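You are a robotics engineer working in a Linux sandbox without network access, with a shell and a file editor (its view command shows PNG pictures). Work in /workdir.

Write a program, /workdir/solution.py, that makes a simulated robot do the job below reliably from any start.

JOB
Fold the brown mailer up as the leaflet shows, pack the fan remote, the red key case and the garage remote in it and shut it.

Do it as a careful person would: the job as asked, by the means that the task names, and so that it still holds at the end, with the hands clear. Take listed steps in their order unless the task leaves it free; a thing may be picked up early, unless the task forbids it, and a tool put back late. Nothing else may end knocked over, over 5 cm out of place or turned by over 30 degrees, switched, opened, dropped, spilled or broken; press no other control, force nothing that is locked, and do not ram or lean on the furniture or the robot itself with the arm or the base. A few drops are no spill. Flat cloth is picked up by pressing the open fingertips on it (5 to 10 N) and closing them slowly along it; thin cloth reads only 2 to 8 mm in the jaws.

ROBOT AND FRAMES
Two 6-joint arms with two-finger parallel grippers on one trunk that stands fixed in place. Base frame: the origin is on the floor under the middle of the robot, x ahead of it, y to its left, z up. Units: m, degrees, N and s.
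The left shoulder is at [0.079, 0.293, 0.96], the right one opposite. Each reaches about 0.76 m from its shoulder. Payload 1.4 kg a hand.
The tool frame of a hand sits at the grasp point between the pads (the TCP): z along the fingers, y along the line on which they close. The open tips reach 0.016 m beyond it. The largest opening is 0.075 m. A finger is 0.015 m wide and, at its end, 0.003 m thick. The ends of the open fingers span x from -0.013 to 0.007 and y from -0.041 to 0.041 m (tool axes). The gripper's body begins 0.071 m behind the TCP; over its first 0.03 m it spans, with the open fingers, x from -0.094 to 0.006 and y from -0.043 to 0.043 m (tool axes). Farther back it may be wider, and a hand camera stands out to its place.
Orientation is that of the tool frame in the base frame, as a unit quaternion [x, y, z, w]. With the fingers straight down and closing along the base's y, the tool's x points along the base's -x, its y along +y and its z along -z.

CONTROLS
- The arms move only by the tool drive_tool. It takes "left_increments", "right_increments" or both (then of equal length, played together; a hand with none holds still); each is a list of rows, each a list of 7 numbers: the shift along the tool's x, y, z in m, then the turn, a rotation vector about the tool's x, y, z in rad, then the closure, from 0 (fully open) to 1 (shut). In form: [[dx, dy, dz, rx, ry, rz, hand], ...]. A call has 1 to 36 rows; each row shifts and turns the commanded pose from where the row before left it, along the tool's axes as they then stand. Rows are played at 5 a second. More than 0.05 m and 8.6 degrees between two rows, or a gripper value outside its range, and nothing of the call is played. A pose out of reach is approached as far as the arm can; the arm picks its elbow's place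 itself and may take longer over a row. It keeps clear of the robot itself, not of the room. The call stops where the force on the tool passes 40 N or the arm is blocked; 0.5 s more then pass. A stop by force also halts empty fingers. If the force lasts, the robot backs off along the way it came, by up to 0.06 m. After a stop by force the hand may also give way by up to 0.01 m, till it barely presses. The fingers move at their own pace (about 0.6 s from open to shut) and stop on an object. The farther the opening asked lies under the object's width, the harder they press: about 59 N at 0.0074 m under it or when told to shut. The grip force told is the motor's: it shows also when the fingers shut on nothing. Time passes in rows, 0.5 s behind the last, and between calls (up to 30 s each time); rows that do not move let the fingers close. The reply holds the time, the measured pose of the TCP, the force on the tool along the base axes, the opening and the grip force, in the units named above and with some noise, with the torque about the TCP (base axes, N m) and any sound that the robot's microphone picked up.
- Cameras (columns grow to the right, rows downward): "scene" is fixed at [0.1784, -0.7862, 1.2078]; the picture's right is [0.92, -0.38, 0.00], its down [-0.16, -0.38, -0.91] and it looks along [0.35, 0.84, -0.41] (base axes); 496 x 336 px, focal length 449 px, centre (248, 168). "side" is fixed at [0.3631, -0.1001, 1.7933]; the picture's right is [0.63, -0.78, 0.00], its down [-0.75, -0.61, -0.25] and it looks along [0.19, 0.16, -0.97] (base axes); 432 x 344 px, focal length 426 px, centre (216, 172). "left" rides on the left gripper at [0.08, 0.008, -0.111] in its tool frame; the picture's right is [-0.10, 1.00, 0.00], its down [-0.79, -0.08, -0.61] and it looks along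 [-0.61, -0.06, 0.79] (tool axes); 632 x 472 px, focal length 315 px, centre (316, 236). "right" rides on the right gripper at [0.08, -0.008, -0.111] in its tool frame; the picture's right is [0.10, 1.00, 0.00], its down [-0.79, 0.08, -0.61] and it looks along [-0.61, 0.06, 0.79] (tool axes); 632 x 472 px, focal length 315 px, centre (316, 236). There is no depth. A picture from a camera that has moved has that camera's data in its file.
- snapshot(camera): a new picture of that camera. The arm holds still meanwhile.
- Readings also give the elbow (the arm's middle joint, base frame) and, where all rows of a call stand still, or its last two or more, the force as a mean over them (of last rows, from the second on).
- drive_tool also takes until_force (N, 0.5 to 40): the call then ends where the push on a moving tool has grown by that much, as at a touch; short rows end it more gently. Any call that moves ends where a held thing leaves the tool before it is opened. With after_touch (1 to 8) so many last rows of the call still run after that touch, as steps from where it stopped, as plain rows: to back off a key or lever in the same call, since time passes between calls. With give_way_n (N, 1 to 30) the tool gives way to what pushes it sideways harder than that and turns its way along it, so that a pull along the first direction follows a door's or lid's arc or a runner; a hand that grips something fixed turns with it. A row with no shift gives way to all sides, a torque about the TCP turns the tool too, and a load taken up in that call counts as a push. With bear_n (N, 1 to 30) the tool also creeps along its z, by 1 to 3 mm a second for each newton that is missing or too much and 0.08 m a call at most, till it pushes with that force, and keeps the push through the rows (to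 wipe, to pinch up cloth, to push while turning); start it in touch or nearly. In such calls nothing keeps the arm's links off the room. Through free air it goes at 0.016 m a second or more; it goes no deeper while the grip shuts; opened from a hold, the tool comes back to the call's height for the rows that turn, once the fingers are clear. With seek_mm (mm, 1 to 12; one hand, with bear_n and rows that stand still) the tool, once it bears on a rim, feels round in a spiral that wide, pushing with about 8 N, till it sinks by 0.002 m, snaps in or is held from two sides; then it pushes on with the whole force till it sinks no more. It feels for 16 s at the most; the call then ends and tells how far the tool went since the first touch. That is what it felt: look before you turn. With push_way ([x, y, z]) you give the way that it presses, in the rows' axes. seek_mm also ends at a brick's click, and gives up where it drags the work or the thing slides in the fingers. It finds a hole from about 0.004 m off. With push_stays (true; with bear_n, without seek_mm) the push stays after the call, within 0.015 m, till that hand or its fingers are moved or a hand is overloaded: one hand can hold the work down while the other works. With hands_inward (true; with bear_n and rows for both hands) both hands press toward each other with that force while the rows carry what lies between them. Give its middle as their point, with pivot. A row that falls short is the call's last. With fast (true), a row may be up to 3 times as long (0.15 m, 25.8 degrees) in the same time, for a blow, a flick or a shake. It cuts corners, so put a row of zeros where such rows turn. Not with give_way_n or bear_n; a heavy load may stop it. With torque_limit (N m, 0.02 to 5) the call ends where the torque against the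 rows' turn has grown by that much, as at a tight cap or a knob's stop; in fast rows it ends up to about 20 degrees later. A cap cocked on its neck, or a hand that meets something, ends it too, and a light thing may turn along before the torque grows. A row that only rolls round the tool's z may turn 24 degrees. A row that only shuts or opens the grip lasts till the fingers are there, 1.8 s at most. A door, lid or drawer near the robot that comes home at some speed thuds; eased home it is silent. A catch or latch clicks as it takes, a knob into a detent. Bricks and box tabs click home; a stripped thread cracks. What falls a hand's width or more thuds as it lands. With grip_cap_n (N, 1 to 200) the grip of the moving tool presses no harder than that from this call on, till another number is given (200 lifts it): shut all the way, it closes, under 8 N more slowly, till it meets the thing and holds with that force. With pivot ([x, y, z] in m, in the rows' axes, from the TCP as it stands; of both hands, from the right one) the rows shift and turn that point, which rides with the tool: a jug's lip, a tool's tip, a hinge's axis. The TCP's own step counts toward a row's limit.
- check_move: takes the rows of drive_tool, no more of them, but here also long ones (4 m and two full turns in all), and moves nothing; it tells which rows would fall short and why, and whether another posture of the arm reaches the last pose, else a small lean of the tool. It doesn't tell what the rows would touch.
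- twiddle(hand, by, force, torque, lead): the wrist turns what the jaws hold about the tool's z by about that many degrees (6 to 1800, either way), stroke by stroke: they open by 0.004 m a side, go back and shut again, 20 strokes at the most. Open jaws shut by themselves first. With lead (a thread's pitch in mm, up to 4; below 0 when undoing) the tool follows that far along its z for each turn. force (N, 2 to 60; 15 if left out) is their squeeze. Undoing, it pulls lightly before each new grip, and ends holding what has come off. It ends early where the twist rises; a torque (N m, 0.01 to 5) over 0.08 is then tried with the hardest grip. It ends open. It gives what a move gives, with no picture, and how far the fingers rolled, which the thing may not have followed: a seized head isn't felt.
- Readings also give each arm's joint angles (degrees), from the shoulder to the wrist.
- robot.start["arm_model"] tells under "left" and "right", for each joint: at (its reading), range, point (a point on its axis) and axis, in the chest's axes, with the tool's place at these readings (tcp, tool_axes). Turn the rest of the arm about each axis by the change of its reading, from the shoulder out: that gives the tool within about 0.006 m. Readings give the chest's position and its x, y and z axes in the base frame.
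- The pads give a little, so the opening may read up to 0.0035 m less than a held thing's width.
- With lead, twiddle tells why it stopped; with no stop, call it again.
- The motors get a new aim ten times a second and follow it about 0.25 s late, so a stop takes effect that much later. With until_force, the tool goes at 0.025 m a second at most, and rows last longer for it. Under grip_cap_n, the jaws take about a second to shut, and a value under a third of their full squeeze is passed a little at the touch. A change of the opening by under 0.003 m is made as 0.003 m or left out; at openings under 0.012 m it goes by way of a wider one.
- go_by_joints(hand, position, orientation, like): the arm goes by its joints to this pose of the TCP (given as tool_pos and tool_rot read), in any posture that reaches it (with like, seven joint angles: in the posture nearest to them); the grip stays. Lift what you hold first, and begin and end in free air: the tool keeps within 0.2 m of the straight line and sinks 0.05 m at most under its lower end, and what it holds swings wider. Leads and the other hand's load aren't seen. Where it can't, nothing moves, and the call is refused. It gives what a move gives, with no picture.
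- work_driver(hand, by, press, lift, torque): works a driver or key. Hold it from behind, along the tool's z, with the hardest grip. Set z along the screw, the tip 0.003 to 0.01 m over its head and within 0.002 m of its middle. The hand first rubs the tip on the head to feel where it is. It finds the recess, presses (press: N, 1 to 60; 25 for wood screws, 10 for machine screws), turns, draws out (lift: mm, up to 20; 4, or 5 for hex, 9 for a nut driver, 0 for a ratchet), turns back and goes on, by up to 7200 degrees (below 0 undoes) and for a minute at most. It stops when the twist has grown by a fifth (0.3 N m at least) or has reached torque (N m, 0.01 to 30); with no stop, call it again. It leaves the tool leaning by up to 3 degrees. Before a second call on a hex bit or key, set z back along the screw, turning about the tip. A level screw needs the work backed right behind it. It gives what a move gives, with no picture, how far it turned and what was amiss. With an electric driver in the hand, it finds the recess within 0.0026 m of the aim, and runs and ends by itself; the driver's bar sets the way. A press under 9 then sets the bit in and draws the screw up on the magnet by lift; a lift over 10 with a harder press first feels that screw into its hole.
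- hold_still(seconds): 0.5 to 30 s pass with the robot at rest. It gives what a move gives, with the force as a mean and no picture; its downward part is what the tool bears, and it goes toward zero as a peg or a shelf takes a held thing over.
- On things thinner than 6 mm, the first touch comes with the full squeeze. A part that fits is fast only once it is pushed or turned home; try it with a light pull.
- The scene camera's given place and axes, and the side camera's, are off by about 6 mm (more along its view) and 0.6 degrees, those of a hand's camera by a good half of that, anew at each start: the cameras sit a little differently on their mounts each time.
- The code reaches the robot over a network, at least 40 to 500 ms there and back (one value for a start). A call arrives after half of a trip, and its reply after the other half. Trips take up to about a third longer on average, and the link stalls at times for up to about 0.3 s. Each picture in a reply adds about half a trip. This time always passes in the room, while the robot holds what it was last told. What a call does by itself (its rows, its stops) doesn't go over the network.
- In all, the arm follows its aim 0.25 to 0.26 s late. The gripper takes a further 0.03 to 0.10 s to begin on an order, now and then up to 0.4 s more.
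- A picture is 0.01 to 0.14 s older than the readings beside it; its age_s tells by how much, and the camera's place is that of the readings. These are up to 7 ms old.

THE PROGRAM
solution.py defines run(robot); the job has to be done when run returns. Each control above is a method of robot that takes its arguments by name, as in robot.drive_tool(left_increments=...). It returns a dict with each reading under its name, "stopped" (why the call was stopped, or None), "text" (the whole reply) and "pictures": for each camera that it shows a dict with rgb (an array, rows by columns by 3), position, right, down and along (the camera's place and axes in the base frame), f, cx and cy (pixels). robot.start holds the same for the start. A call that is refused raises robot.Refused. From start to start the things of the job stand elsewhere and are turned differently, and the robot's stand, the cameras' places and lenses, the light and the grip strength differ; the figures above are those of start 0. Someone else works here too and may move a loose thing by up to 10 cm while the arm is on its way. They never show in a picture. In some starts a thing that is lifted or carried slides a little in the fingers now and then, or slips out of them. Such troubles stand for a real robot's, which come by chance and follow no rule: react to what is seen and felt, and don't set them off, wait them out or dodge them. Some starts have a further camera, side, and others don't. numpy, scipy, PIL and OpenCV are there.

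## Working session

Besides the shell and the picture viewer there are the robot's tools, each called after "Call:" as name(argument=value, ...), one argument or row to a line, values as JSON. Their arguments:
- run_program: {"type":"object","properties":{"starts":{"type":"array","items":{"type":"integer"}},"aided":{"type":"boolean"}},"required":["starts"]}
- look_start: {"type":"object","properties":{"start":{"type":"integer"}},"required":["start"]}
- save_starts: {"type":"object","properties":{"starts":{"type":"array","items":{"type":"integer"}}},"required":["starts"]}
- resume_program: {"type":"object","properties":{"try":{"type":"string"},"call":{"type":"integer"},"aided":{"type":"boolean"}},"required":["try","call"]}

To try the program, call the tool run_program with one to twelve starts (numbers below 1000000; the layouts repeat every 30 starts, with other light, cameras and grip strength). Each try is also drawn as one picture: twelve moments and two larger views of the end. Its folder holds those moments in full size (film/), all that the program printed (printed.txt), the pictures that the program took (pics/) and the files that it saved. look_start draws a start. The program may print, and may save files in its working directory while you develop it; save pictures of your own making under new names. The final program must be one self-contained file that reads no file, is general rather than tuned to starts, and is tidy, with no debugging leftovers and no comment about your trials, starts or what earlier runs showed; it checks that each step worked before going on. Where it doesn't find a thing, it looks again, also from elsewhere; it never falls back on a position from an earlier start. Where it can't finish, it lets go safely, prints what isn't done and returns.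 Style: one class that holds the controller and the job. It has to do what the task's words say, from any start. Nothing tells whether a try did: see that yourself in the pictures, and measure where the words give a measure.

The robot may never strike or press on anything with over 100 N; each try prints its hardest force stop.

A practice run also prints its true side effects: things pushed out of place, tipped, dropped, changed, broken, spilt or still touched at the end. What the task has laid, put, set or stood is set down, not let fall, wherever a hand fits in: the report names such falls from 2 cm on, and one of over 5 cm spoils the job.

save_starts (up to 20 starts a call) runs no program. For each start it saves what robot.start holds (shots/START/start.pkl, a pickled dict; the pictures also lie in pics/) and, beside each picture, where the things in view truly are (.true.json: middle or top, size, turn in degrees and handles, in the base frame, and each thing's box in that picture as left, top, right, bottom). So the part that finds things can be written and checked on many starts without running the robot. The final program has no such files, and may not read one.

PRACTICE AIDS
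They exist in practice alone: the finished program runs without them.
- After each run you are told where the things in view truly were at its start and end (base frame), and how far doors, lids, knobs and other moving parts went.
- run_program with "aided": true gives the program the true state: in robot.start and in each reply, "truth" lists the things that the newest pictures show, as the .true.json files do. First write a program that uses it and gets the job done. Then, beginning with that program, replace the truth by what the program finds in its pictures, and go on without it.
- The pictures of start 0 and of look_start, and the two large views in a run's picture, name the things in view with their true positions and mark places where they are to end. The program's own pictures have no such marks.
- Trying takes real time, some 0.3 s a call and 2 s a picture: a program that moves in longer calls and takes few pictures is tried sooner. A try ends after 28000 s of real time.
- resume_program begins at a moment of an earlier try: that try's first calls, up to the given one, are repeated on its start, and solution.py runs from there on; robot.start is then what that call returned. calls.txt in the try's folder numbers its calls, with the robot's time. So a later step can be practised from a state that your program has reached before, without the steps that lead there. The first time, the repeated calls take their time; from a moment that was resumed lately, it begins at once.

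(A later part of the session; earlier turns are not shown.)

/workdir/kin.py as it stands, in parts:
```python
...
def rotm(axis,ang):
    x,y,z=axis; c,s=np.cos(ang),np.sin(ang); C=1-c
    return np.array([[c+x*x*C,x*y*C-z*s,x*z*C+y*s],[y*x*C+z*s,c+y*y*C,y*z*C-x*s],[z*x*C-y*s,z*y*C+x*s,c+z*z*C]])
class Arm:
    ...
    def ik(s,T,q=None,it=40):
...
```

View /workdir/v/a.png

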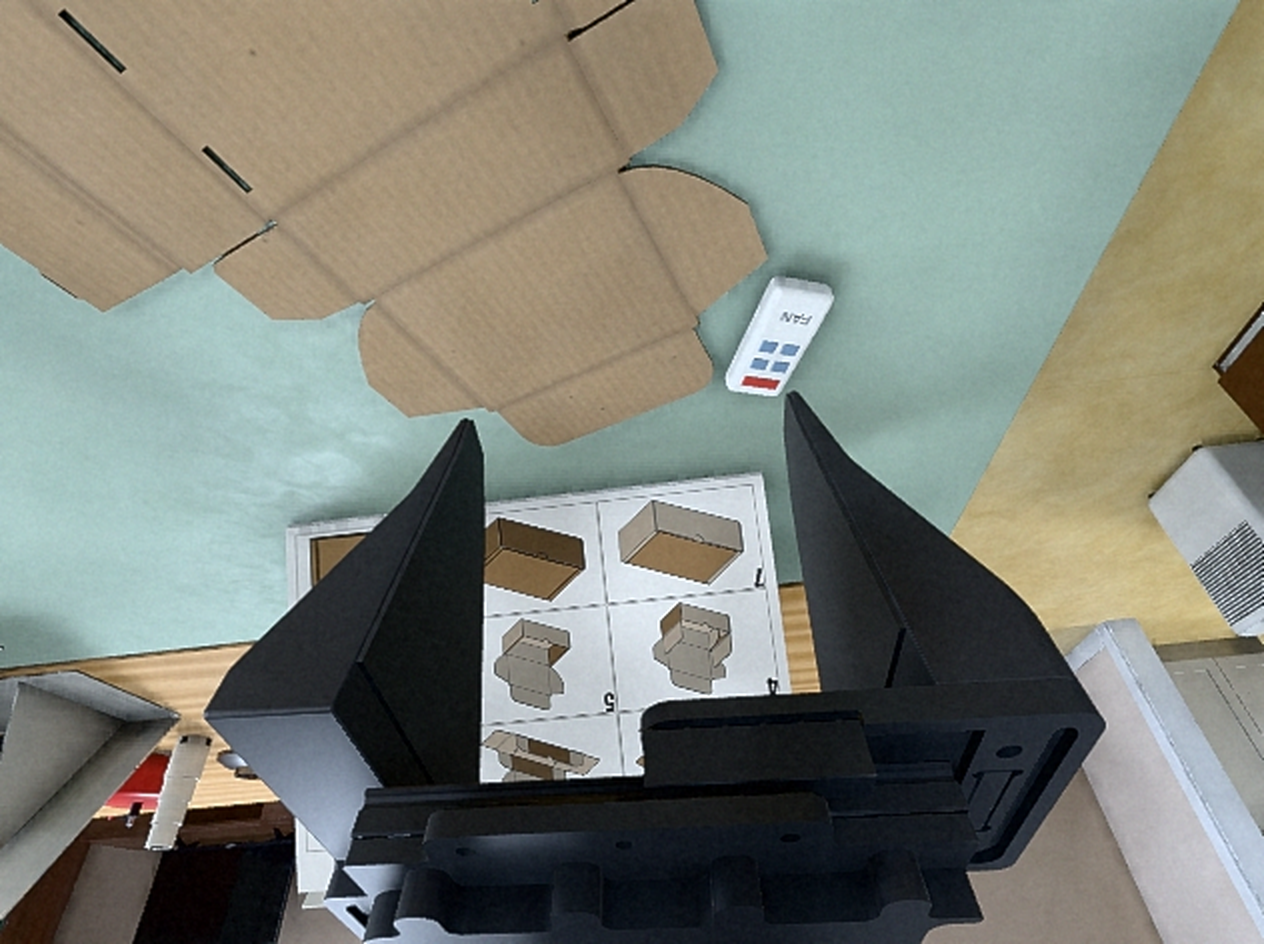

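```bash
cd /workdir; cat > dev.py <<'E'
import numpy as np, pickle, cv2
from scipy.spatial.transform import Rotation as Rot
from kin import Arm, rotm
np.set_printoptions(precision=4,suppress=True,linewidth=170)
H=('left','right')
def mk(R=np.eye(3),p=(0,0,0)):
    T=np.eye(4);T[:3,:3]=R;T[:3,3]=p;return T
def inv(T): return mk(T[:3,:3].T,-T[:3,:3].T@T[:3,3])
def rx(a): return rotm((1,0,0),np.radians(a))
def ry(a): return rotm((0,1,0),np.radians(a))
def rz(a): return rotm((0,0,1),np.radians(a))
DOWN=np.diag([-1.,1,-1])
def ori(yaw=0,tilt=0,az=None):
    "yaw: heading of the hand's back (-x tool); tilt: fingers point toward azimuth az"
    az=yaw if az is None else az
    return rz(az)@ry(-tilt)@rz(yaw-az)@DOWN
def pose(r,h): return mk(Rot.from_quat(r[h+'_tool_rot']).as_matrix(),r[h+'_tool_pos'])
def lerp(A,B,t):
    rv=Rot.from_matrix(A[:3,:3].T@B[:3,:3]).as_rotvec()
    return mk(A[:3,:3]@Rot.from_rotvec(rv*t).as_matrix(),A[:3,3]*(1-t)+B[:3,3]*t)
def dist(A,B): return np.linalg.norm(A[:3,3]-B[:3,3]),np.linalg.norm(Rot.from_matrix(A[:3,:3].T@B[:3,:3]).as_rotvec())
class Dev:
    def __init__(s,robot):
        s.robot=robot;s.r=robot.start
        am=s.r.get('arm_model') or pickle.load(open('/workdir/shots/0/start.pkl','rb'))['arm_model']
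        s.arm={h:Arm(am[h],np.array([0,0,0.96])) for h in H}
        s.cmd={h:pose(s.r,h) for h in H}; s.g={h:float(np.clip(1-s.r[h+'_grip_width']/0.075,0,1)) for h in H}
        s.log=[]
    def q(s,h): return np.radians(s.r[h+'_joint angles'])[Arm.J]
    def pose(s,h): return pose(s.r,h)
    def move(s,left=None,right=None,gl=None,gr=None,step=0.03,rstep=7,**kw):
        tg={h:(t if isinstance(t,list) else [t]) for h,t in zip(H,(left,right)) if t is not None}
        for h,g in zip(H,(gl,gr)):
            if g is not None:
                s.g[h]=g
                if h not in tg: tg[h]=[s.cmd[h]]
        n=max(len(t) for t in tg.values())
        path={h:[s.cmd[h]] for h in tg}
        for i in range(n):
            seg={h:(path[h][-1],t[min(i,len(t)-1)]) for h,t in tg.items()}
            k=max(int(max(dist(*ab)[0]/step,np.degrees(dist(*ab)[1])/rstep)+0.999) for ab in seg.values());k=max(k,1)
            for h in tg: path[h]+=[lerp(*seg[h],(j+1)/k) for j in range(k)]
        N=len(path[list(tg)[0]])-1
        for a in range(0,N,36):
            b=min(N,a+36);args={}
            for h in tg:
                rows=[]
                for i in range(a,b):
                    D=inv(path[h][i])@path[h][i+1]
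                    rows.append([float(x) for x in (*D[:3,3],*Rot.from_matrix(D[:3,:3]).as_rotvec(),s.g[h])])
                args[h+'_increments']=rows
            s.r=s.robot.drive_tool(**args,**kw)
            for h in tg: s.cmd[h]=path[h][b]
            if s.r['stopped']:
                print('STOP',s.r['stopped'])
                for h in tg: s.cmd[h]=s.pose(h)
                break
        return s.r
    def snap(s,c,tag=''):
        r=s.robot.snapshot(camera=c);p=r['pictures'][c]
        s.log.append(dict(tag=tag,cam=c,pic=p,r={k:v for k,v in s.r.items() if k not in('pictures','text')},truth=r.get('truth'),cmd={h:s.cmd[h].copy() for h in H}))
        s.truth={t['name']:t for t in r.get('truth') or []}
        return p
    def save(s): pickle.dump(s.log,open('log.pkl','wb'))
    def show(s,h,tag=''):
        P=s.pose(h);print(tag,h,'t',s.r['t'],'pos',P[:3,3],'err',(P[:3,3]-s.cmd[h][:3,3])*1000,round(np.degrees(dist(P,s.cmd[h])[1]),1),'F',s.r[h+'_force'],'w',s.r[h+'_grip_width'],'q',s.r[h+'_joint angles'])
E
cat > solution.py <<'E'
import sys; sys.path.insert(0,'/workdir')
from dev import *
def run(robot):
    d=Dev(robot)
    def go(h,R,p,g=None):
        T=mk(R,p);q,e=d.arm[h].ik(T)
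        if e>1e-3: print('unreach',h,p,e,np.degrees(q));return False
        d.move(**{h:T,'g'+h[0]:g});d.show(h);return True
    go('right',ori(0),[0.28,-0.38,1.0])
    for R,p in [(ori(-10,65),[0.70,0.16,1.0]),(ori(-20,70),[0.72,0.05,1.0]),(ori(-20,60),[0.70,0.05,0.92])]:
        if go('left',R,p): d.snap('left','leaflet')
    for R,p in [(ori(0,-20),[0.36,0.12,0.9]),(ori(0,0),[0.44,0.1,0.88]),(ori(0,0),[0.48,0.15,0.85]),(ori(-20,10),[0.52,0.12,0.85]),(ori(-20,0),[0.42,0.02,0.85]),(ori(-20,-10),[0.35,0.0,0.85]),(ori(0,-10),[0.35,0.2,0.85])]:
        if go('left',R,p): d.snap('left','blank')
    go('left',ori(-45,45),[0.33,0.12,0.98])
    for R,p in [(ori(0),[0.42,-0.1,0.9]),(ori(45),[0.42,-0.1,0.9]),(ori(90),[0.42,-0.1,0.9]),(ori(-45),[0.42,-0.1,0.9])]:
        if go('right',R,p): d.snap('left','grip');d.snap('scene','grip')
    d.move(gr=1);d.snap('left','grip');d.snap('right','shut')
    go('right',ori(45),[0.42,-0.1,0.9]);d.snap('left','grip')
    d.save()
E
```

```text
(no output)
```

Call:
run_program(
  starts=[0],
  aided=true,
)

```text
start 0: the program ran to its end; ended at 44 s after 39 calls; force stops 0; side effects: none; picture: runs/004_start0/film.png
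truly, at the start (base frame, m): brown mailer middle [0.464, 0.022, 0.741], turned -70.0 degrees; fan remote middle [0.676, 0.229, 0.748], turned -110.0 degrees; brown mailer inside top [0.467, 0.024, 0.743], turned -70.0 degrees; red key case middle [0.539, -0.32, 0.748], turned 126.0 degrees; garage remote middle [0.455, 0.303, 0.748], turned 173.0 degrees; brown mailer left wall top middle [0.41, 0.173, 0.741], turned to 0.0 degrees (shut 90.0, open 0.0); brown mailer left inner wall middle [0.398, 0.205, 0.741], turned to 0.0 degrees (shut 90.0, open 0.0); brown mailer left front ear middle [0.34, 0.101, 0.741], turned to -0.0 degrees (shut 90.0, open 0.0); brown mailer left outer wall middle [0.421, 0.14, 0.741], turned to -0.0 degrees (shut 90.0, open 0.0); brown mailer left back ear middle [0.508, 0.162, 0.741], turned to 0.0 degrees (shut 90.0, open 0.0); brown mailer front wall middle [0.379, -0.008, 0.741], turned to 0.0 degrees (shut 90.0, open 0.0); brown mailer back wall middle [0.549, 0.053, 0.741], turned to -0.0 degrees (shut 90.0, open 0.0); brown mailer right front ear middle [0.419, -0.117, 0.741], turned to -0.0 degrees (shut 90.0, open 0.0); brown mailer left lid wing middle [0.597, 0.183, 0.741], turned to 0.0 degrees (shut 90.0, open 0.0); brown mailer lid middle [0.633, 0.083, 0.741], turned to -0.0 degrees (shut 90.0, open 0.0); brown mailer right outer wall middle [0.506, -0.095, 0.741], turned to -0.0 degrees (shut 90.0, open 0.0)
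truly, at the end (base frame, m): brown mailer middle [0.464, 0.022, 0.741], turned -70.0 degrees; fan remote middle [0.676, 0.229, 0.748], turned -110.0 degrees; brown mailer inside top [0.467, 0.024, 0.743], turned -70.0 degrees; red key case middle [0.539, -0.32, 0.748], turned 126.0 degrees; garage remote middle [0.455, 0.303, 0.748], turned 173.0 degrees; brown mailer right front ear middle [0.419, -0.117, 0.741], turned to -0.0 degrees (shut 90.0, open 0.0); brown mailer right outer wall middle [0.506, -0.095, 0.741], turned to -0.0 degrees (shut 90.0, open 0.0); brown mailer right wall top middle [0.518, -0.128, 0.741], turned to 0.0 degrees (shut 90.0, open 0.0); brown mailer front wall middle [0.379, -0.008, 0.741], turned to 0.0 degrees (shut 90.0, open 0.0); brown mailer right inner wall middle [0.53, -0.16, 0.741], turned to 0.0 degrees (shut 90.0, open 0.0); brown mailer right back ear middle [0.587, -0.057, 0.741], turned to 0.0 degrees (shut 90.0, open 0.0); brown mailer left front ear middle [0.34, 0.101, 0.741], turned to -0.0 degrees (shut 90.0, open 0.0); brown mailer back wall middle [0.549, 0.053, 0.741], turned to -0.0 degrees (shut 90.0, open 0.0); brown mailer left outer wall middle [0.421, 0.14, 0.741], turned to -0.0 degrees (shut 90.0, open 0.0); brown mailer left wall top middle [0.41, 0.173, 0.741], turned to 0.0 degrees (shut 90.0, open 0.0); brown mailer left inner wall middle [0.398, 0.205, 0.741], turned to 0.0 degrees (shut 90.0, open 0.0)
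truly, parts that move: brown mailer left wall top turns from 90 (shut) to 0 (open) degrees: 0 at the start, 0 to 0 on the way, 0 at the end; brown mailer left inner wall turns from 90 (shut) to 0 (open) degrees: 0 at the start, 0 to 0 on the way, 0 at the end; brown mailer left front ear turns from 90 (shut) to 0 (open) degrees: -0 at the start, -0 to -0 on the way, -0 at the end; brown mailer left outer wall turns from 90 (shut) to 0 (open) degrees: -0 at the start, -0 to -0 on the way, -0 at the end; brown mailer left back ear turns from 90 (shut) to 0 (open) degrees: 0 at the start, 0 to 0 on the way, 0 at the end; brown mailer front wall turns from 90 (shut) to 0 (open) degrees: 0 at the start, 0 to 0 on the way, 0 at the end; brown mailer back wall turns from 90 (shut) to 0 (open) degrees: -0 at the start, -0 to -0 on the way, -0 at the end; brown mailer right front ear turns from 90 (shut) to 0 (open) degrees: -0 at the start, -0 to -0 on the way, -0 at the end
 right t 2.6 pos [ 0.276  -0.3799  0.9983] err [-4.   0.1 -1.7] 1.1 F [-3.6, 1.8, -3.7] w 0.0749 q [-16.6, 0.7, 0.0, 99.9, 80.1, 90.8, -16.4]
 left t 5.7 pos [0.6962 0.1587 1.0017] err [-3.8 -1.3  1.7] 0.5 F [-10.8, 2.1, -1.3] w 0.0749 q [13.1, 43.5, 0.0, 61.7, 10.4, 92.9, 1.6]
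 left t 7.6 pos [0.7197 0.0516 1.0076] err [-0.3  1.6  7.6] 0.9 F [-13.3, 4.5, -2.7] w 0.0749 q [20.9, 57.0, 0.0, 41.2, 11.0, 91.2, 0.7]
 left t 9.0 pos [0.7033 0.0514 0.9362] err [ 3.3  1.4 16.2] 2.0 F [-0.1, -0.2, 2.6] w 0.0749 q [21.4, 58.9, 0.0, 46.8, 12.3, 91.2, 0.5]
 left t 12.3 pos [0.3641 0.1219 0.8924] err [ 4.1  1.9 -7.6] 0.8 F [7.5, -1.9, -0.2] w 0.0749 q [24.1, 46.9, 0.0, 65.0, 86.2, 82.6, 22.7]
 left t 13.8 pos [0.4395 0.1034 0.8828] err [-0.5  3.4  2.8] 0.6 F [-7.8, 3.7, -2.4] w 0.0749 q [24.7, 47.8, 0.0, 59.2, 73.0, 89.4, 24.5]
 left t 15.2 pos [0.4754 0.1486 0.8539] err [-4.6 -1.4  3.9] 0.7 F [-7.5, 2.0, -0.3] w 0.0749 q [18.1, 54.1, 0.0, 54.4, 71.8, 89.6, 18.3]
 left t 16.9 pos [0.517  0.1217 0.8543] err [-3.   1.7  4.3] 0.7 F [-10.0, 4.6, -1.3] w 0.0749 q [21.2, 56.9, 0.0, 48.1, 65.2, 90.0, 1.8]
 left t 18.8 pos [0.4221 0.022  0.8544] err [2.1 2.  4.4] 1.4 F [-3.7, 3.3, -0.7] w 0.0749 q [36.1, 56.8, 0.0, 48.9, 72.9, 90.4, 15.8]
 left t 20.2 pos [0.3551 0.0008 0.8557] err [5.1 0.8 5.7] 1.9 F [2.1, -1.3, 1.3] w 0.0749 q [41.9, 56.3, 0.0, 51.7, 79.4, 86.7, 21.3]
 left t 22.5 pos [0.3483 0.1984 0.8475] err [-1.7 -1.6 -2.5] 0.5 F [2.9, -0.7, -0.4] w 0.0749 q [15.7, 32.1, 0.0, 97.0, 60.9, 87.0, 15.4]
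 left t 25.4 pos [0.3326 0.1215 0.9799] err [ 2.6  1.5 -0.1] 0.9 F [2.7, -0.8, 1.2] w 0.0749 q [29.3, -17.4, 0.0, 127.8, 26.0, 79.5, -10.7]
 right t 28.2 pos [ 0.4198 -0.1001  0.9012] err [-0.2 -0.1  1.2] 0.5 F [-8.0, -4.5, -1.6] w 0.0749 q [26.3, 42.3, 0.0, 64.6, 72.8, 89.9, 26.0]
 right t 30.8 pos [ 0.4204 -0.1005  0.9012] err [ 0.4 -0.5  1.2] 0.6 F [3.4, 1.5, 1.0] w 0.0749 q [30.4, 43.8, 0.0, 62.1, 74.2, 90.0, -14.0]
 right t 33.3 pos [ 0.4198 -0.1007  0.8957] err [-0.2 -0.7 -4.3] 1.1 F [7.2, 5.0, 0.2] w 0.0749 q [34.0, 39.4, 0.0, 70.9, 70.6, 89.9, -55.3]
 right t 38.4 pos [ 0.4184 -0.0986  0.8952] err [-1.6  1.4 -4.8] 1.6 F [5.2, 2.9, 0.5] w 0.0749 q [23.6, 37.5, 0.0, 74.1, 69.5, 90.0, 67.6]
 right t 43.7 pos [ 0.4225 -0.0997  0.9025] err [2.5 0.3 2.5] 0.7 F [4.6, 2.0, 2.0] w 0.0 q [30.4, 43.8, 0.0, 61.7, 74.1, 89.9, -14.1]
```

```bash
cd /workdir; ls runs/004_start0; cat > mont.py <<'E'
import sys,pickle,numpy as np,cv2
def mont(ims,cols,out,scale=1,labels=None):
    h=max(i.shape[0] for i in ims);w=max(i.shape[1] for i in ims)
    rows=(len(ims)+cols-1)//cols;W=np.zeros((rows*h,cols*w,3),np.uint8)
    for k,i in enumerate(ims):
        i=np.ascontiguousarray(i).copy()
        if labels: cv2.putText(i,str(labels[k]),(4,16),0,0.5,(255,255,0),1,cv2.LINE_AA)
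        W[k//cols*h:k//cols*h+i.shape[0],k%cols*w:k%cols*w+i.shape[1]]=i
    if scale!=1: W=cv2.resize(W,None,fx=scale,fy=scale,interpolation=cv2.INTER_CUBIC if scale>1 else cv2.INTER_AREA)
    cv2.imwrite(out,W[:,:,::-1])
if __name__=='__main__':
    import glob
    run=glob.glob(f'runs/{int(sys.argv[1]):03d}_*')[0];L=pickle.load(open(run+'/log.pkl','rb'))
    idx=eval(sys.argv[2],{'N':len(L),'L':L}) if len(sys.argv)>2 else range(len(L));idx=list(idx)
    cols=int(sys.argv[3]) if len(sys.argv)>3 else 3;sc=float(sys.argv[4]) if len(sys.argv)>4 else 1
    ims=[L[i]['pic']['rgb'][::-1,::-1] if L[i]['cam'] in('left','right') else L[i]['pic']['rgb'] for i in idx]
    mont(ims,cols,'v/a.png',sc,[f"{i} {L[i]['cam']} {L[i]['tag']}" for i in idx])
E
python3 mont.py 4 "[0,1,2]" 3 1; cp v/a.png v/b.png;  python3 mont.py 4 "[10,12,14,16,18,20,19,11,13]" 3 1
```

```text
calls.txt
film
film.png
log.pkl
pics
printed.txt
solution.py
```

View /workdir/v/b.png

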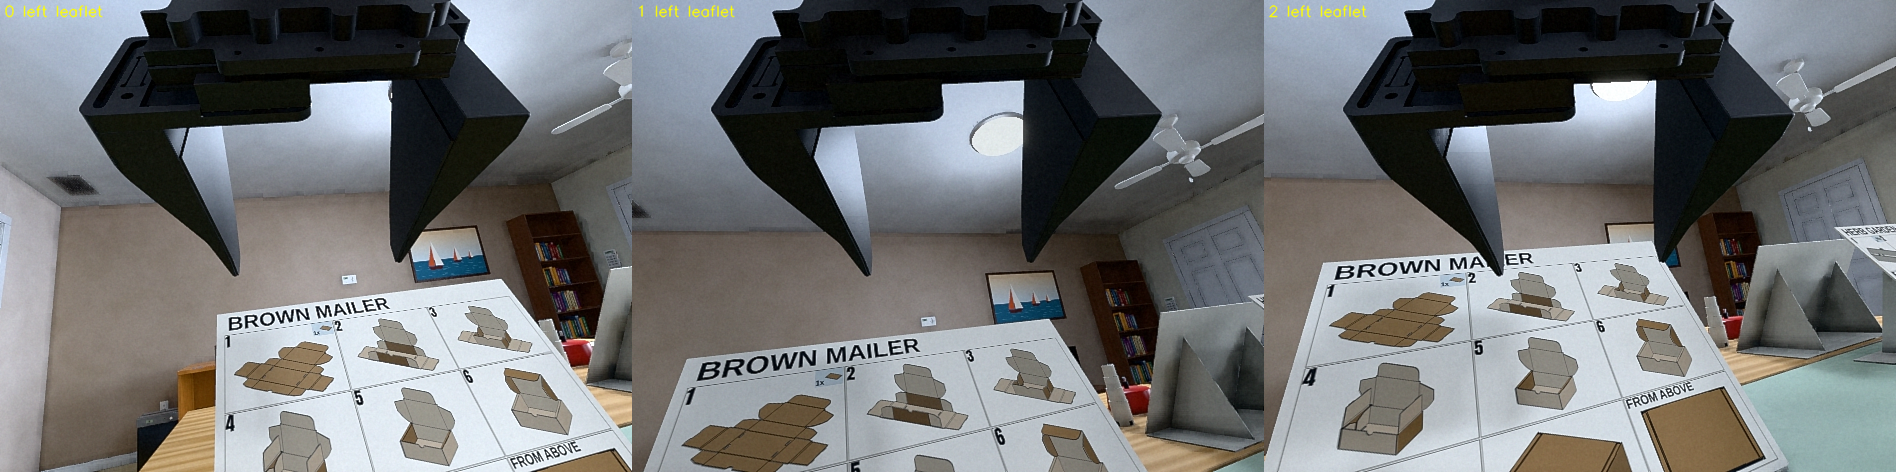

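View /workdir/v/a.png

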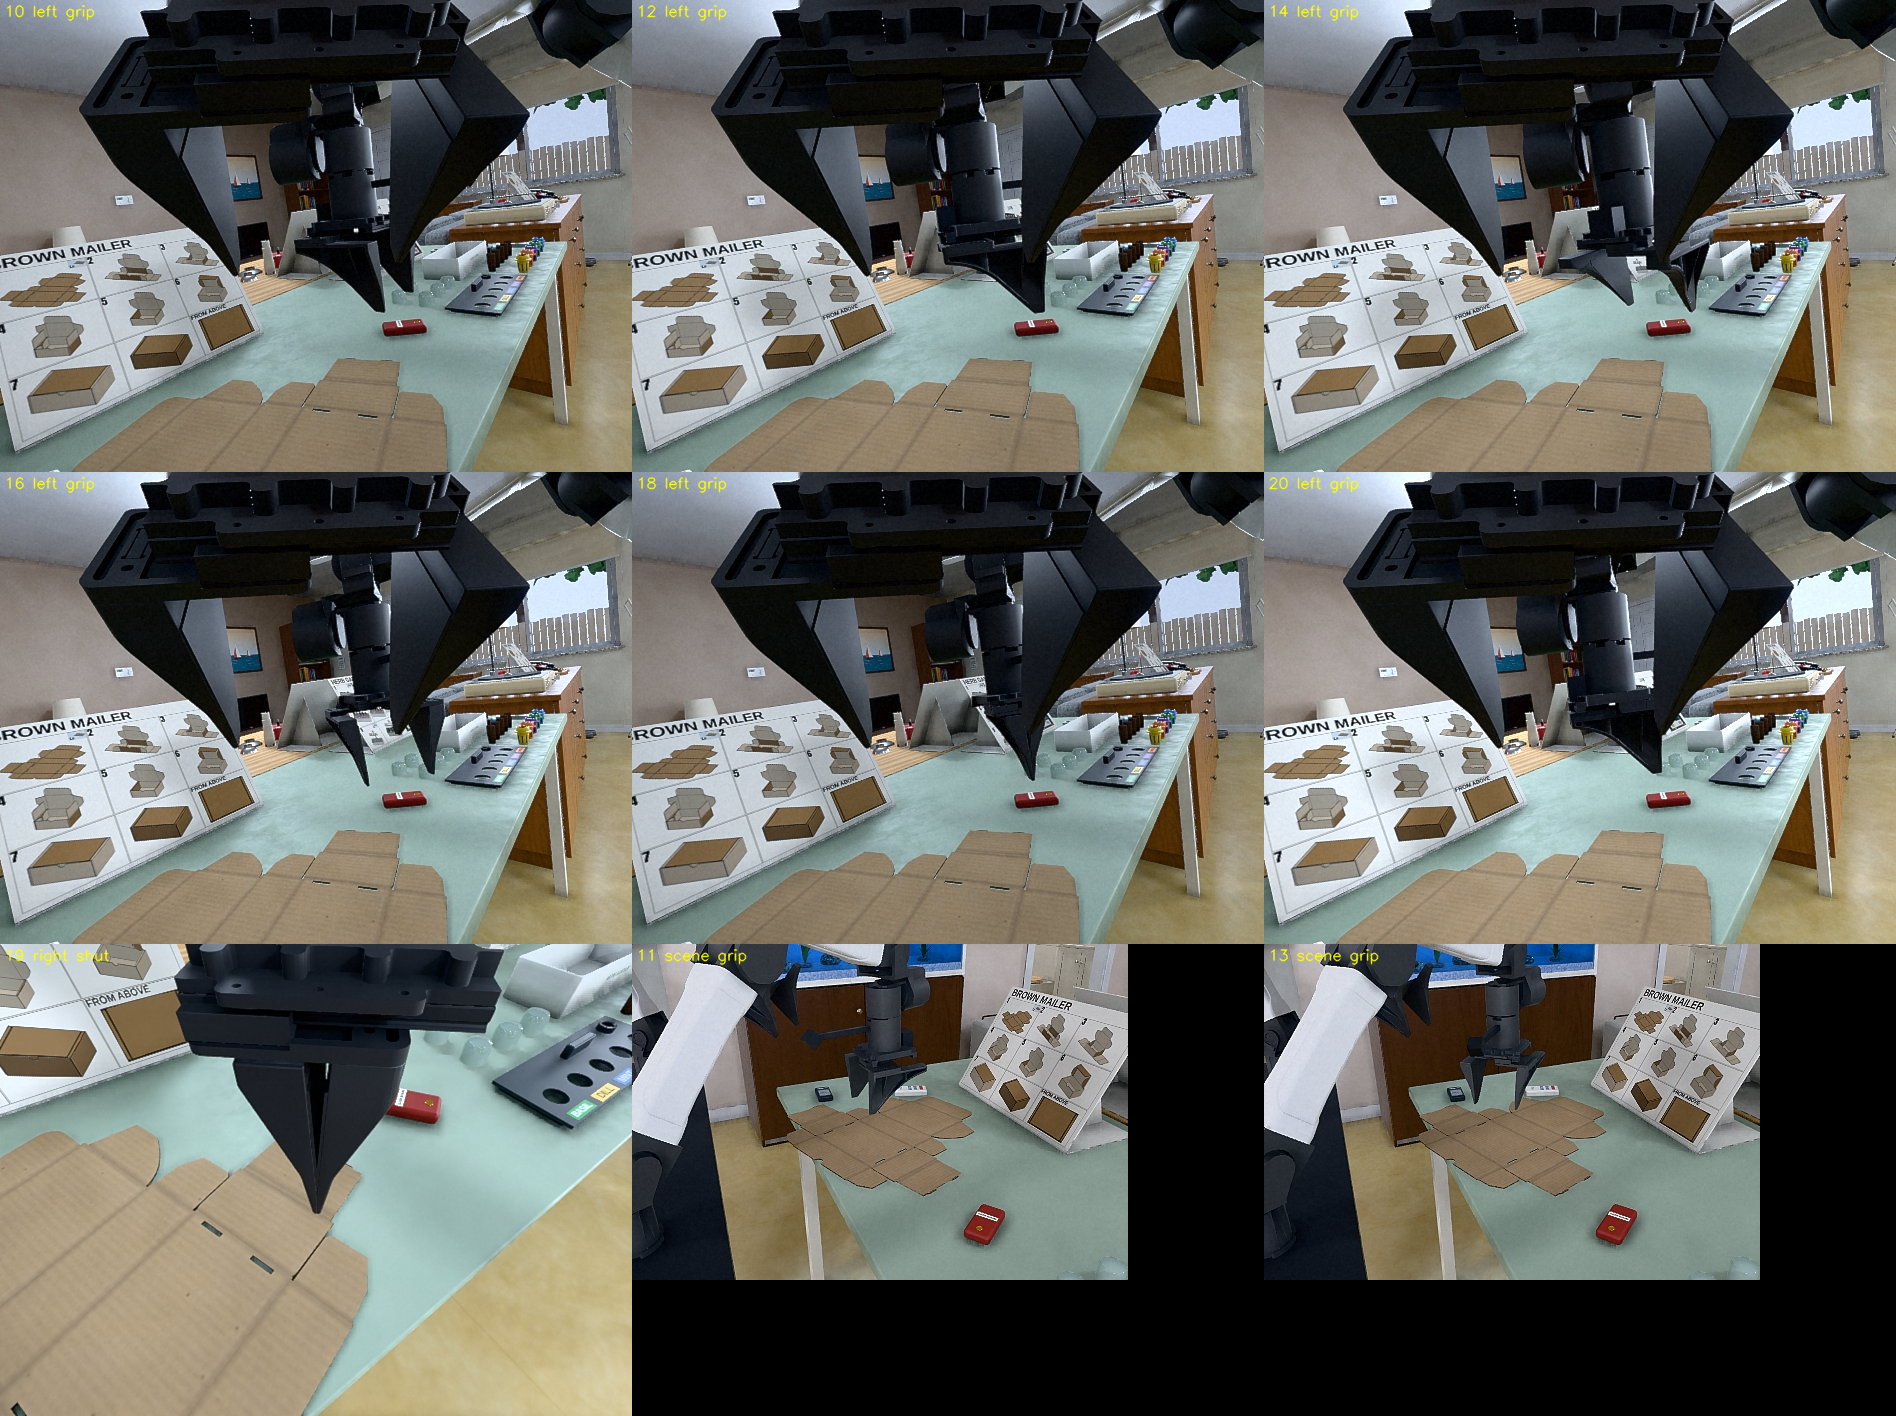

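```bash
cd /workdir; cat >> dev.py <<'E'
def camT(p):
    R=Rot.from_matrix(np.array([p['right'],p['down'],p['along']]).T).as_matrix();return mk(R,p['position'])
def proj(p,C,X):
    x=(np.asarray(X,float)-C[:3,3])@C[:3,:3]
    return np.stack([x[...,0]/x[...,2]*p['f']+p['cx'],x[...,1]/x[...,2]*p['f']+p['cy']],-1)
def mframe(t): return mk(rz(t['yaw']),[t['centre'][0],t['centre'][1],0.74])
def rect(p,C,box=(-0.25,0.25,-0.15,0.32),res=0.001,z=0.003):
    xs=np.arange(box[0],box[1],res);ys=np.arange(box[3],box[2],-res);X,Y=np.meshgrid(xs,ys)
    uv=(proj(p,C,np.stack([X,Y,X*0+z],-1))-0.5).astype(np.float32)
    return cv2.remap(p['rgb'],uv[...,0],uv[...,1],cv2.INTER_CUBIC)
E
python3 - <<'E'
from dev import *
from mont import mont
L=pickle.load(open('runs/004_start0/log.pkl','rb'))
M=mk(rz(-70),[0.464,0.022,0.74])
ims=[]
for i in [3,4,5,6,7,8,9,19]:
    p=L[i]['pic'];im=rect(p,inv(M)@camT(p))
    for x in (-93,93): cv2.line(im,(250+x,0),(250+x,470),(255,0,0),1)
    for y in (-59,59,122,236): cv2.line(im,(0,320-y),(500,320-y),(255,0,0),1)
    ims.append(im)
mont(ims,4,'v/a.png')
E
```

```text
(no output)
```

View /workdir/v/a.png

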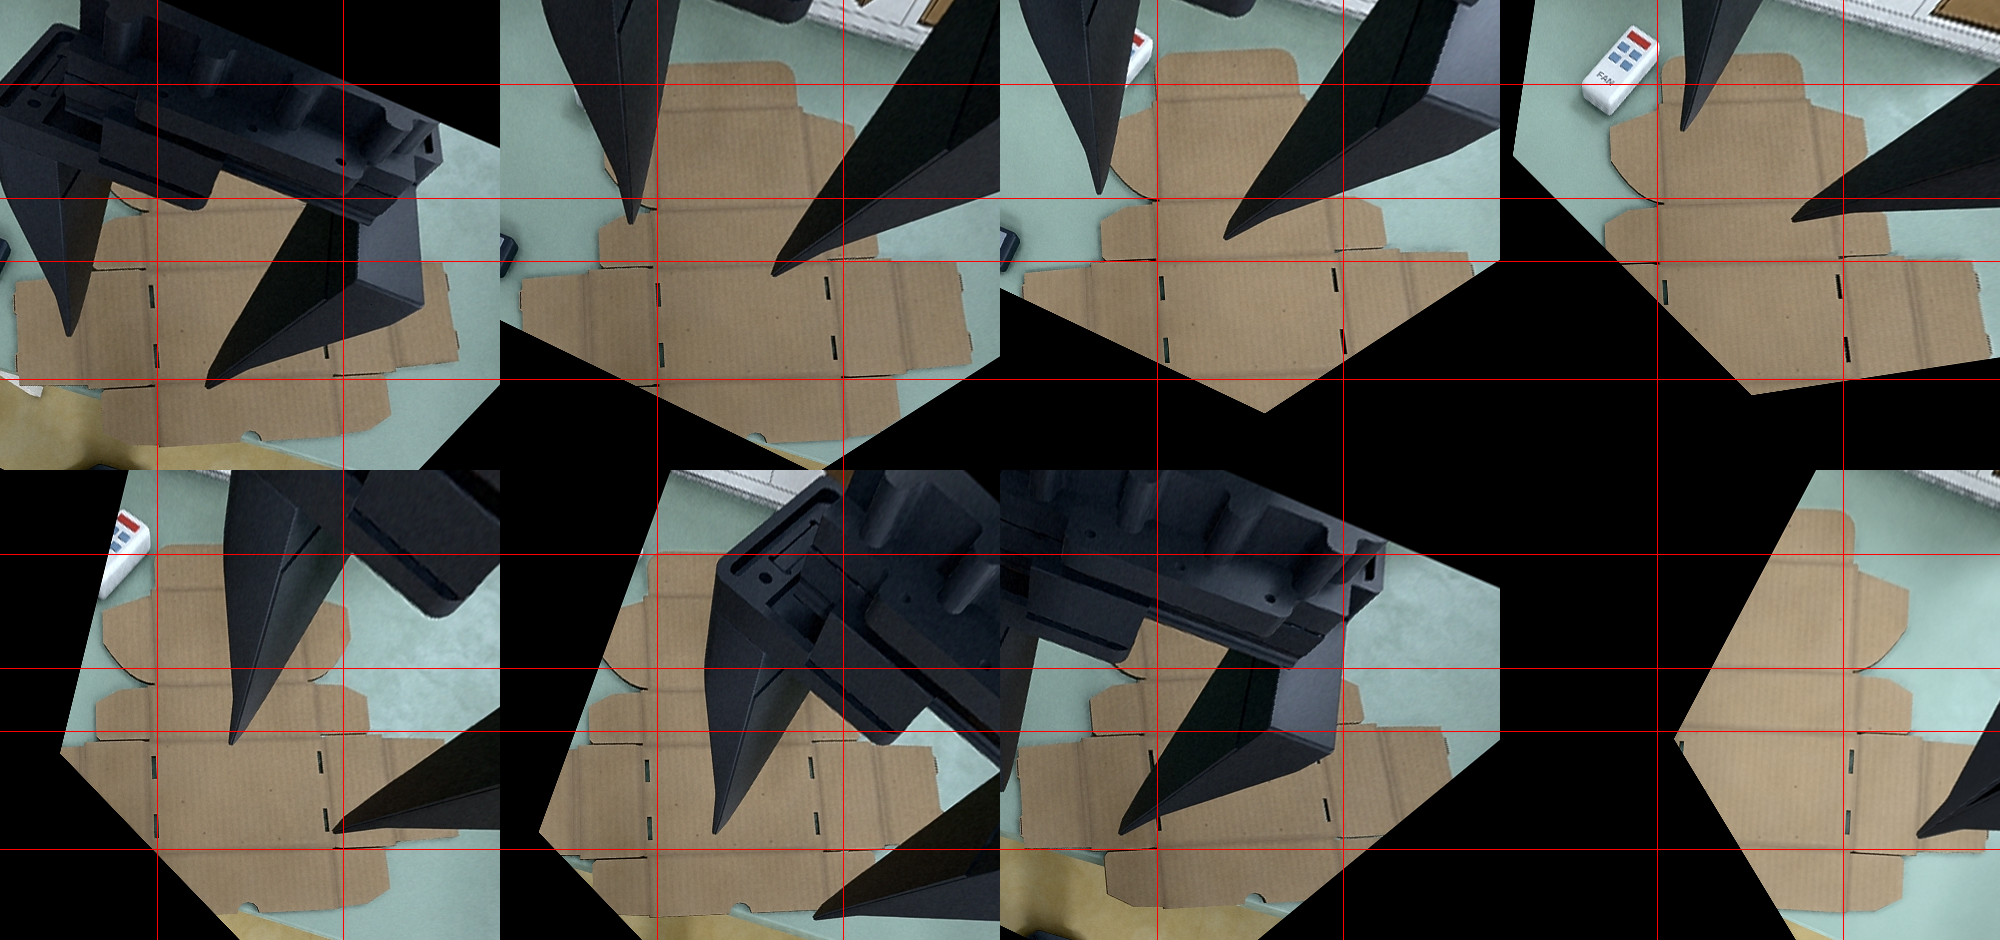

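```bash
cd /workdir; cat > fit0.py <<'E'
from dev import *
from scipy.ndimage import map_coordinates
half=[(0,-112),(7,-115),(10,-122),(90,-122),(90,-120),(128,-119),(143,-107),(143,-63),(100,-62),(100,-59),(156,-59),(156,-56),(224,-56),(224,56),(156,56),(156,59),(100,59),(100,62),(143,63),(143,107),(128,119),(90,120),(82,123),(100,133),(120,153),(136,180),(136,205),(82,233),(77,237),(77,275),(72,288),(60,293),(0,293)]
def samples(half,step=4):
    poly=np.array(half+[(-x,y) for x,y in half[-2:0:-1]],float);P=[];N=[]
    for a,b in zip(poly,np.roll(poly,-1,0)):
        l=np.linalg.norm(b-a)
        if l<6: continue
        n=int(l/step);t=(b-a)/l
        for k in range(n): P.append(a+(b-a)*(k+.5)/n);N.append([t[1],-t[0]])
    return np.c_[np.array(P)/1000,np.full(len(P),0.003)],np.c_[N,np.zeros(len(N))]
def feat(rgb):
    f=cv2.GaussianBlur(rgb.astype(np.float32),(0,0),0.7)+8
    return np.log(f[...,0]/f[...,1]),f.max(2)
def fit(p,C,P,N,ranges=(30,20,12,6,4,3,3)):
    F,V=feat(p['rgb'])
    for rg in ranges:
        uv=proj(p,C,P);n=proj(p,C,P+N*1e-3)-uv
        t=proj(p,C,P+np.cross(N,[0,0,1])*1e-3)-uv;t/=np.linalg.norm(t,axis=1)[:,None]
        n-=t*(n*t).sum(1)[:,None];n/=np.linalg.norm(n,axis=1)[:,None]
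        s=np.arange(-rg-3,rg+3.1,0.5);g=uv[:,None]+s[None,:,None]*n[:,None]-0.5
        f=map_coordinates(F,[g[...,1],g[...,0]],order=1,cval=np.nan);v=map_coordinates(V,[g[...,1],g[...,0]],order=1,cval=0)
        d=f[:,3:-9]-f[:,9:-3];d=np.nan_to_num(d)*(np.minimum(v[:,:-12],v[:,12:])>85)
        k=d.argmax(1);ok=d.max(1)>0.15;off=s[6:-6][k]
        tgt=uv+off[:,None]*n
        for it in range(4):
            r=((proj(p,C,P)-tgt)*n).sum(1);J=[]
            for j in range(6):
                e=np.zeros(6);e[j]=1e-5;C2=C@mk(Rot.from_rotvec(e[3:]).as_matrix(),e[:3])
                J.append((((proj(p,C2,P)-tgt)*n).sum(1)-r)/1e-5)
            J=np.array(J).T;w=ok/(1+(r/(rg/3))**2)
            x=-np.linalg.solve(J.T@(J*w[:,None])+np.diag([1e4]*3+[1e2]*3)*rg,J.T@(w*r))
            C=C@mk(Rot.from_rotvec(x[3:]).as_matrix(),x[:3])
    return C,ok.sum(),np.sqrt(np.mean(r[ok]**2))
if __name__=='__main__':
    L=pickle.load(open('runs/004_start0/log.pkl','rb'))
    M=mk(rz(-70),[0.464,0.022,0.74]);P,N=samples(half);ims=[]
    for i in [3,4,5,6,7,8,9,19]:
        p=L[i]['pic'];C0=inv(M)@camT(p);C,n,e=fit(p,C0,P,N);D=inv(C0)@C
        print(i,n,round(e,2),D[:3,3]*1000,np.degrees(Rot.from_matrix(D[:3,:3]).as_rotvec()))
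        im=rect(p,C,(-0.24,0.24,-0.13,0.30),0.00033333).astype(float);im[im.max(2)<80]=np.nan;ims.append(im)
    A=np.nan_to_num(np.nanmedian(ims,0)).astype(np.uint8)
    for x in range(-240,240,10):
        for y in range(-130,300,10): cv2.circle(A,((x+240)*3,(300-y)*3),2 if x%50==0 and y%50==0 else 0,(255,0,0),-1)
    for x,y in half: cv2.circle(A,(int((x+240)*3),int((300-y)*3)),2,(0,0,255),-1)
    cv2.imwrite('v/a.png',A[...,::-1])
E
python3 fit0.py 2>&1 | grep -v Warn
```

```text
  A=np.nan_to_num(np.nanmedian(ims,0)).astype(np.uint8)
3 159 1.3 [ -7.3787 -18.5676   1.2254] [-5.3443  0.3141  4.0354]
4 236 1.18 [ -5.6737 -13.4316  -4.3422] [-4.3308 -0.3195  3.3209]
5 182 1.27 [ -8.708  -13.0641  -3.1184] [-4.1062  0.2218  3.5127]
6 180 1.27 [-10.6711  -3.1444  -5.1034] [-2.6067  1.3718  3.911 ]
7 239 1.62 [ -8.6258 -11.7141  -2.792 ] [-4.3212  0.1254  3.6211]
8 152 1.26 [-12.4774  -7.8105   1.1156] [-4.193   0.3353  3.3454]
9 156 1.29 [ -8.2806 -13.4182  -4.753 ] [-4.4351  0.5911  3.7582]
19 171 1.08 [ -0.1012   4.9303 -11.8441] [ 1.7243  2.1845 -1.7471]
```

View /workdir/v/a.png

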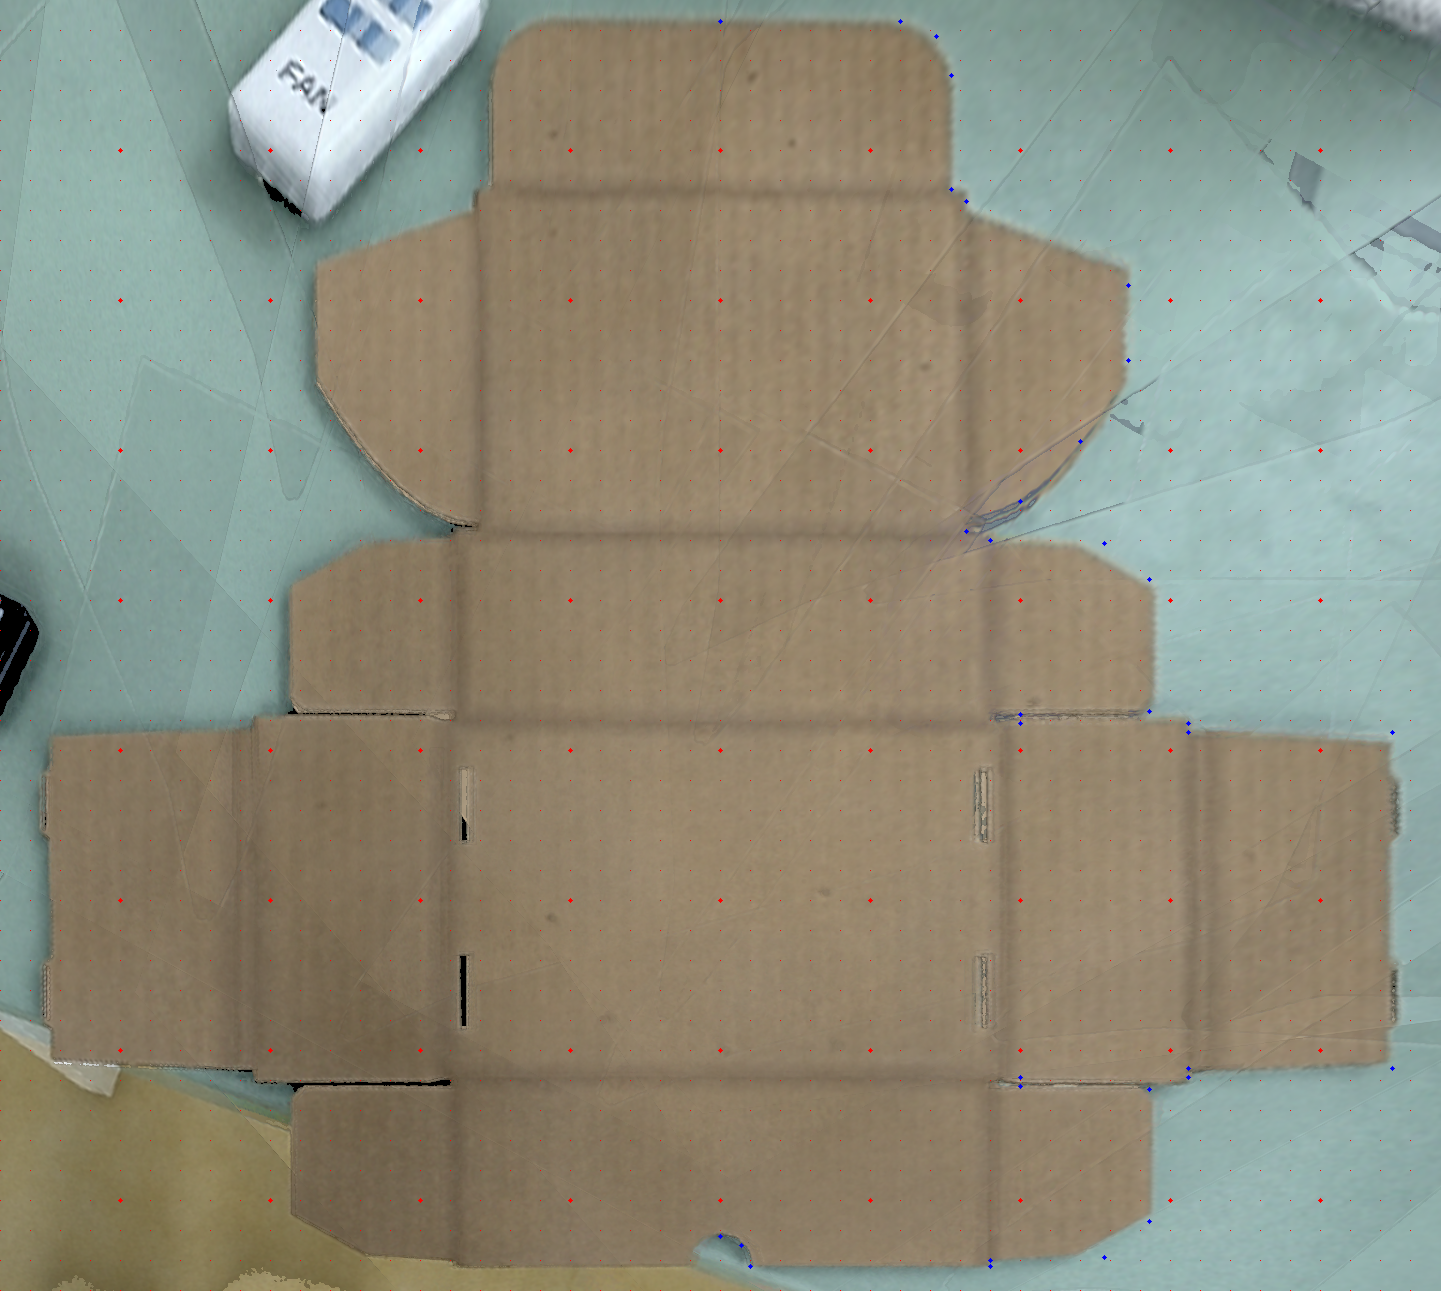

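```bash
cd /workdir; python3 - <<'E'
import re
s=open('fit0.py').read()
s=re.sub(r'half=\[.*\]\n','half=[(0,-112.5),(6.7,-115.3),(9.5,-122),(90,-122),(90,-120),(119,-118.5),(143.5,-105),(143.5,-63),(143.5,-60.5),(156,-60.5),(156,-56.5),(163,-56),(223.3,-53.5),(223.3,-41),(226,-40),(226,-22),(223.3,-21),(223.3,21),(226,22),(226,40),(223.3,41),(223.3,53.5),(163,56),(156,56.5),(156,60.5),(143.5,60.5),(143.5,63),(143.5,105),(119,118.5),(90,120),(83,125),(95,129.5),(110,141),(124,156),(135,172.5),(135,211),(82,230),(82,236.5),(76.5,236.5),(76.5,273),(74,283),(67,290.5),(57,293.3),(0,293.3)]\n',s,1)
open('fit0.py','w').write(s)
E
python3 fit0.py 2>&1 | grep -v Warn
cat > solution.py <<'E'
import sys; sys.path.insert(0,'/workdir')
from dev import *
def run(robot):
    d=Dev(robot)
    T={t['name']:t for t in robot.start['truth']};M=mframe(T['brown mailer'])
    rng=np.random.default_rng(1)
    park={'left':mk(ori(0),[0.28,0.40,0.98]),'right':mk(ori(0),[0.28,-0.40,0.98])}
    d.move(**park)
    for h in H:
        n=0;sg=1 if h=='left' else -1
        while n<22:
            p=M[:3,3]+[rng.uniform(-0.12,0.12),rng.uniform(-0.1,0.2)*sg,rng.uniform(0.07,0.2)]
            az=np.degrees(np.arctan2(p[1]-0.3*sg,p[0]-0.06))
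            R=ori(az+rng.uniform(-80,80),rng.uniform(0,35),az+rng.uniform(-100,100))
            Tt=mk(R,p);q,e=d.arm[h].ik(Tt)
            if e>1e-3 or np.minimum(q-d.arm[h].rng[:,0],d.arm[h].rng[:,1]-q).min()<0.15: continue
            c=p+R@[0.08,0,-0.111];a=R@[-0.3,0,0.95];hit=c+a*(0.74-c[2])/a[2]
            if np.linalg.norm(hit-M[:3,3]-M[:3,1]*0.04)>0.1: continue
            q0=d.q(h);d.move(**{h:[d.arm[h].fk(q0+(q-q0)*t) +np.array([[0]*4,[0]*4,[0,0,0,0.03*np.sin(np.pi*t)],[0]*4]) for t in np.linspace(0.2,1,5)],'g'+h[0]:1},step=0.04,rstep=8)
            d.snap(h,'cal');n+=1
        d.move(**{h:park[h],'g'+h[0]:0});d.snap(h,'open')
    d.snap('side');d.snap('scene')
    d.save()
E
```

```text
  A=np.nan_to_num(np.nanmedian(ims,0)).astype(np.uint8)
3 151 0.64 [ -5.7248 -17.708    2.1719] [-5.1331 -0.0169  3.7982]
4 230 0.64 [ -7.306  -13.9193  -4.5659] [-4.3887 -0.0891  3.105 ]
5 172 0.63 [-10.1065 -12.4491  -5.9254] [-3.8714  0.4223  3.534 ]
6 179 0.68 [-8.545  -6.1169 -4.8202] [-3.0724  0.9863  3.8959]
7 238 0.97 [-10.9592 -10.1467  -1.8035] [-4.1398  0.4029  3.5721]
8 145 0.76 [-10.3186 -10.8413   1.3359] [-4.5914  0.0864  3.5147]
9 143 0.76 [ -5.5019 -12.4928  -3.0996] [-4.2035  0.0903  3.7195]
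19 167 0.48 [-5.1952 -1.2081 -6.2655] [ 0.6779  3.0706 -1.8797]<stdin>:3: DeprecationWarning: 'count' is passed as positional argument
```

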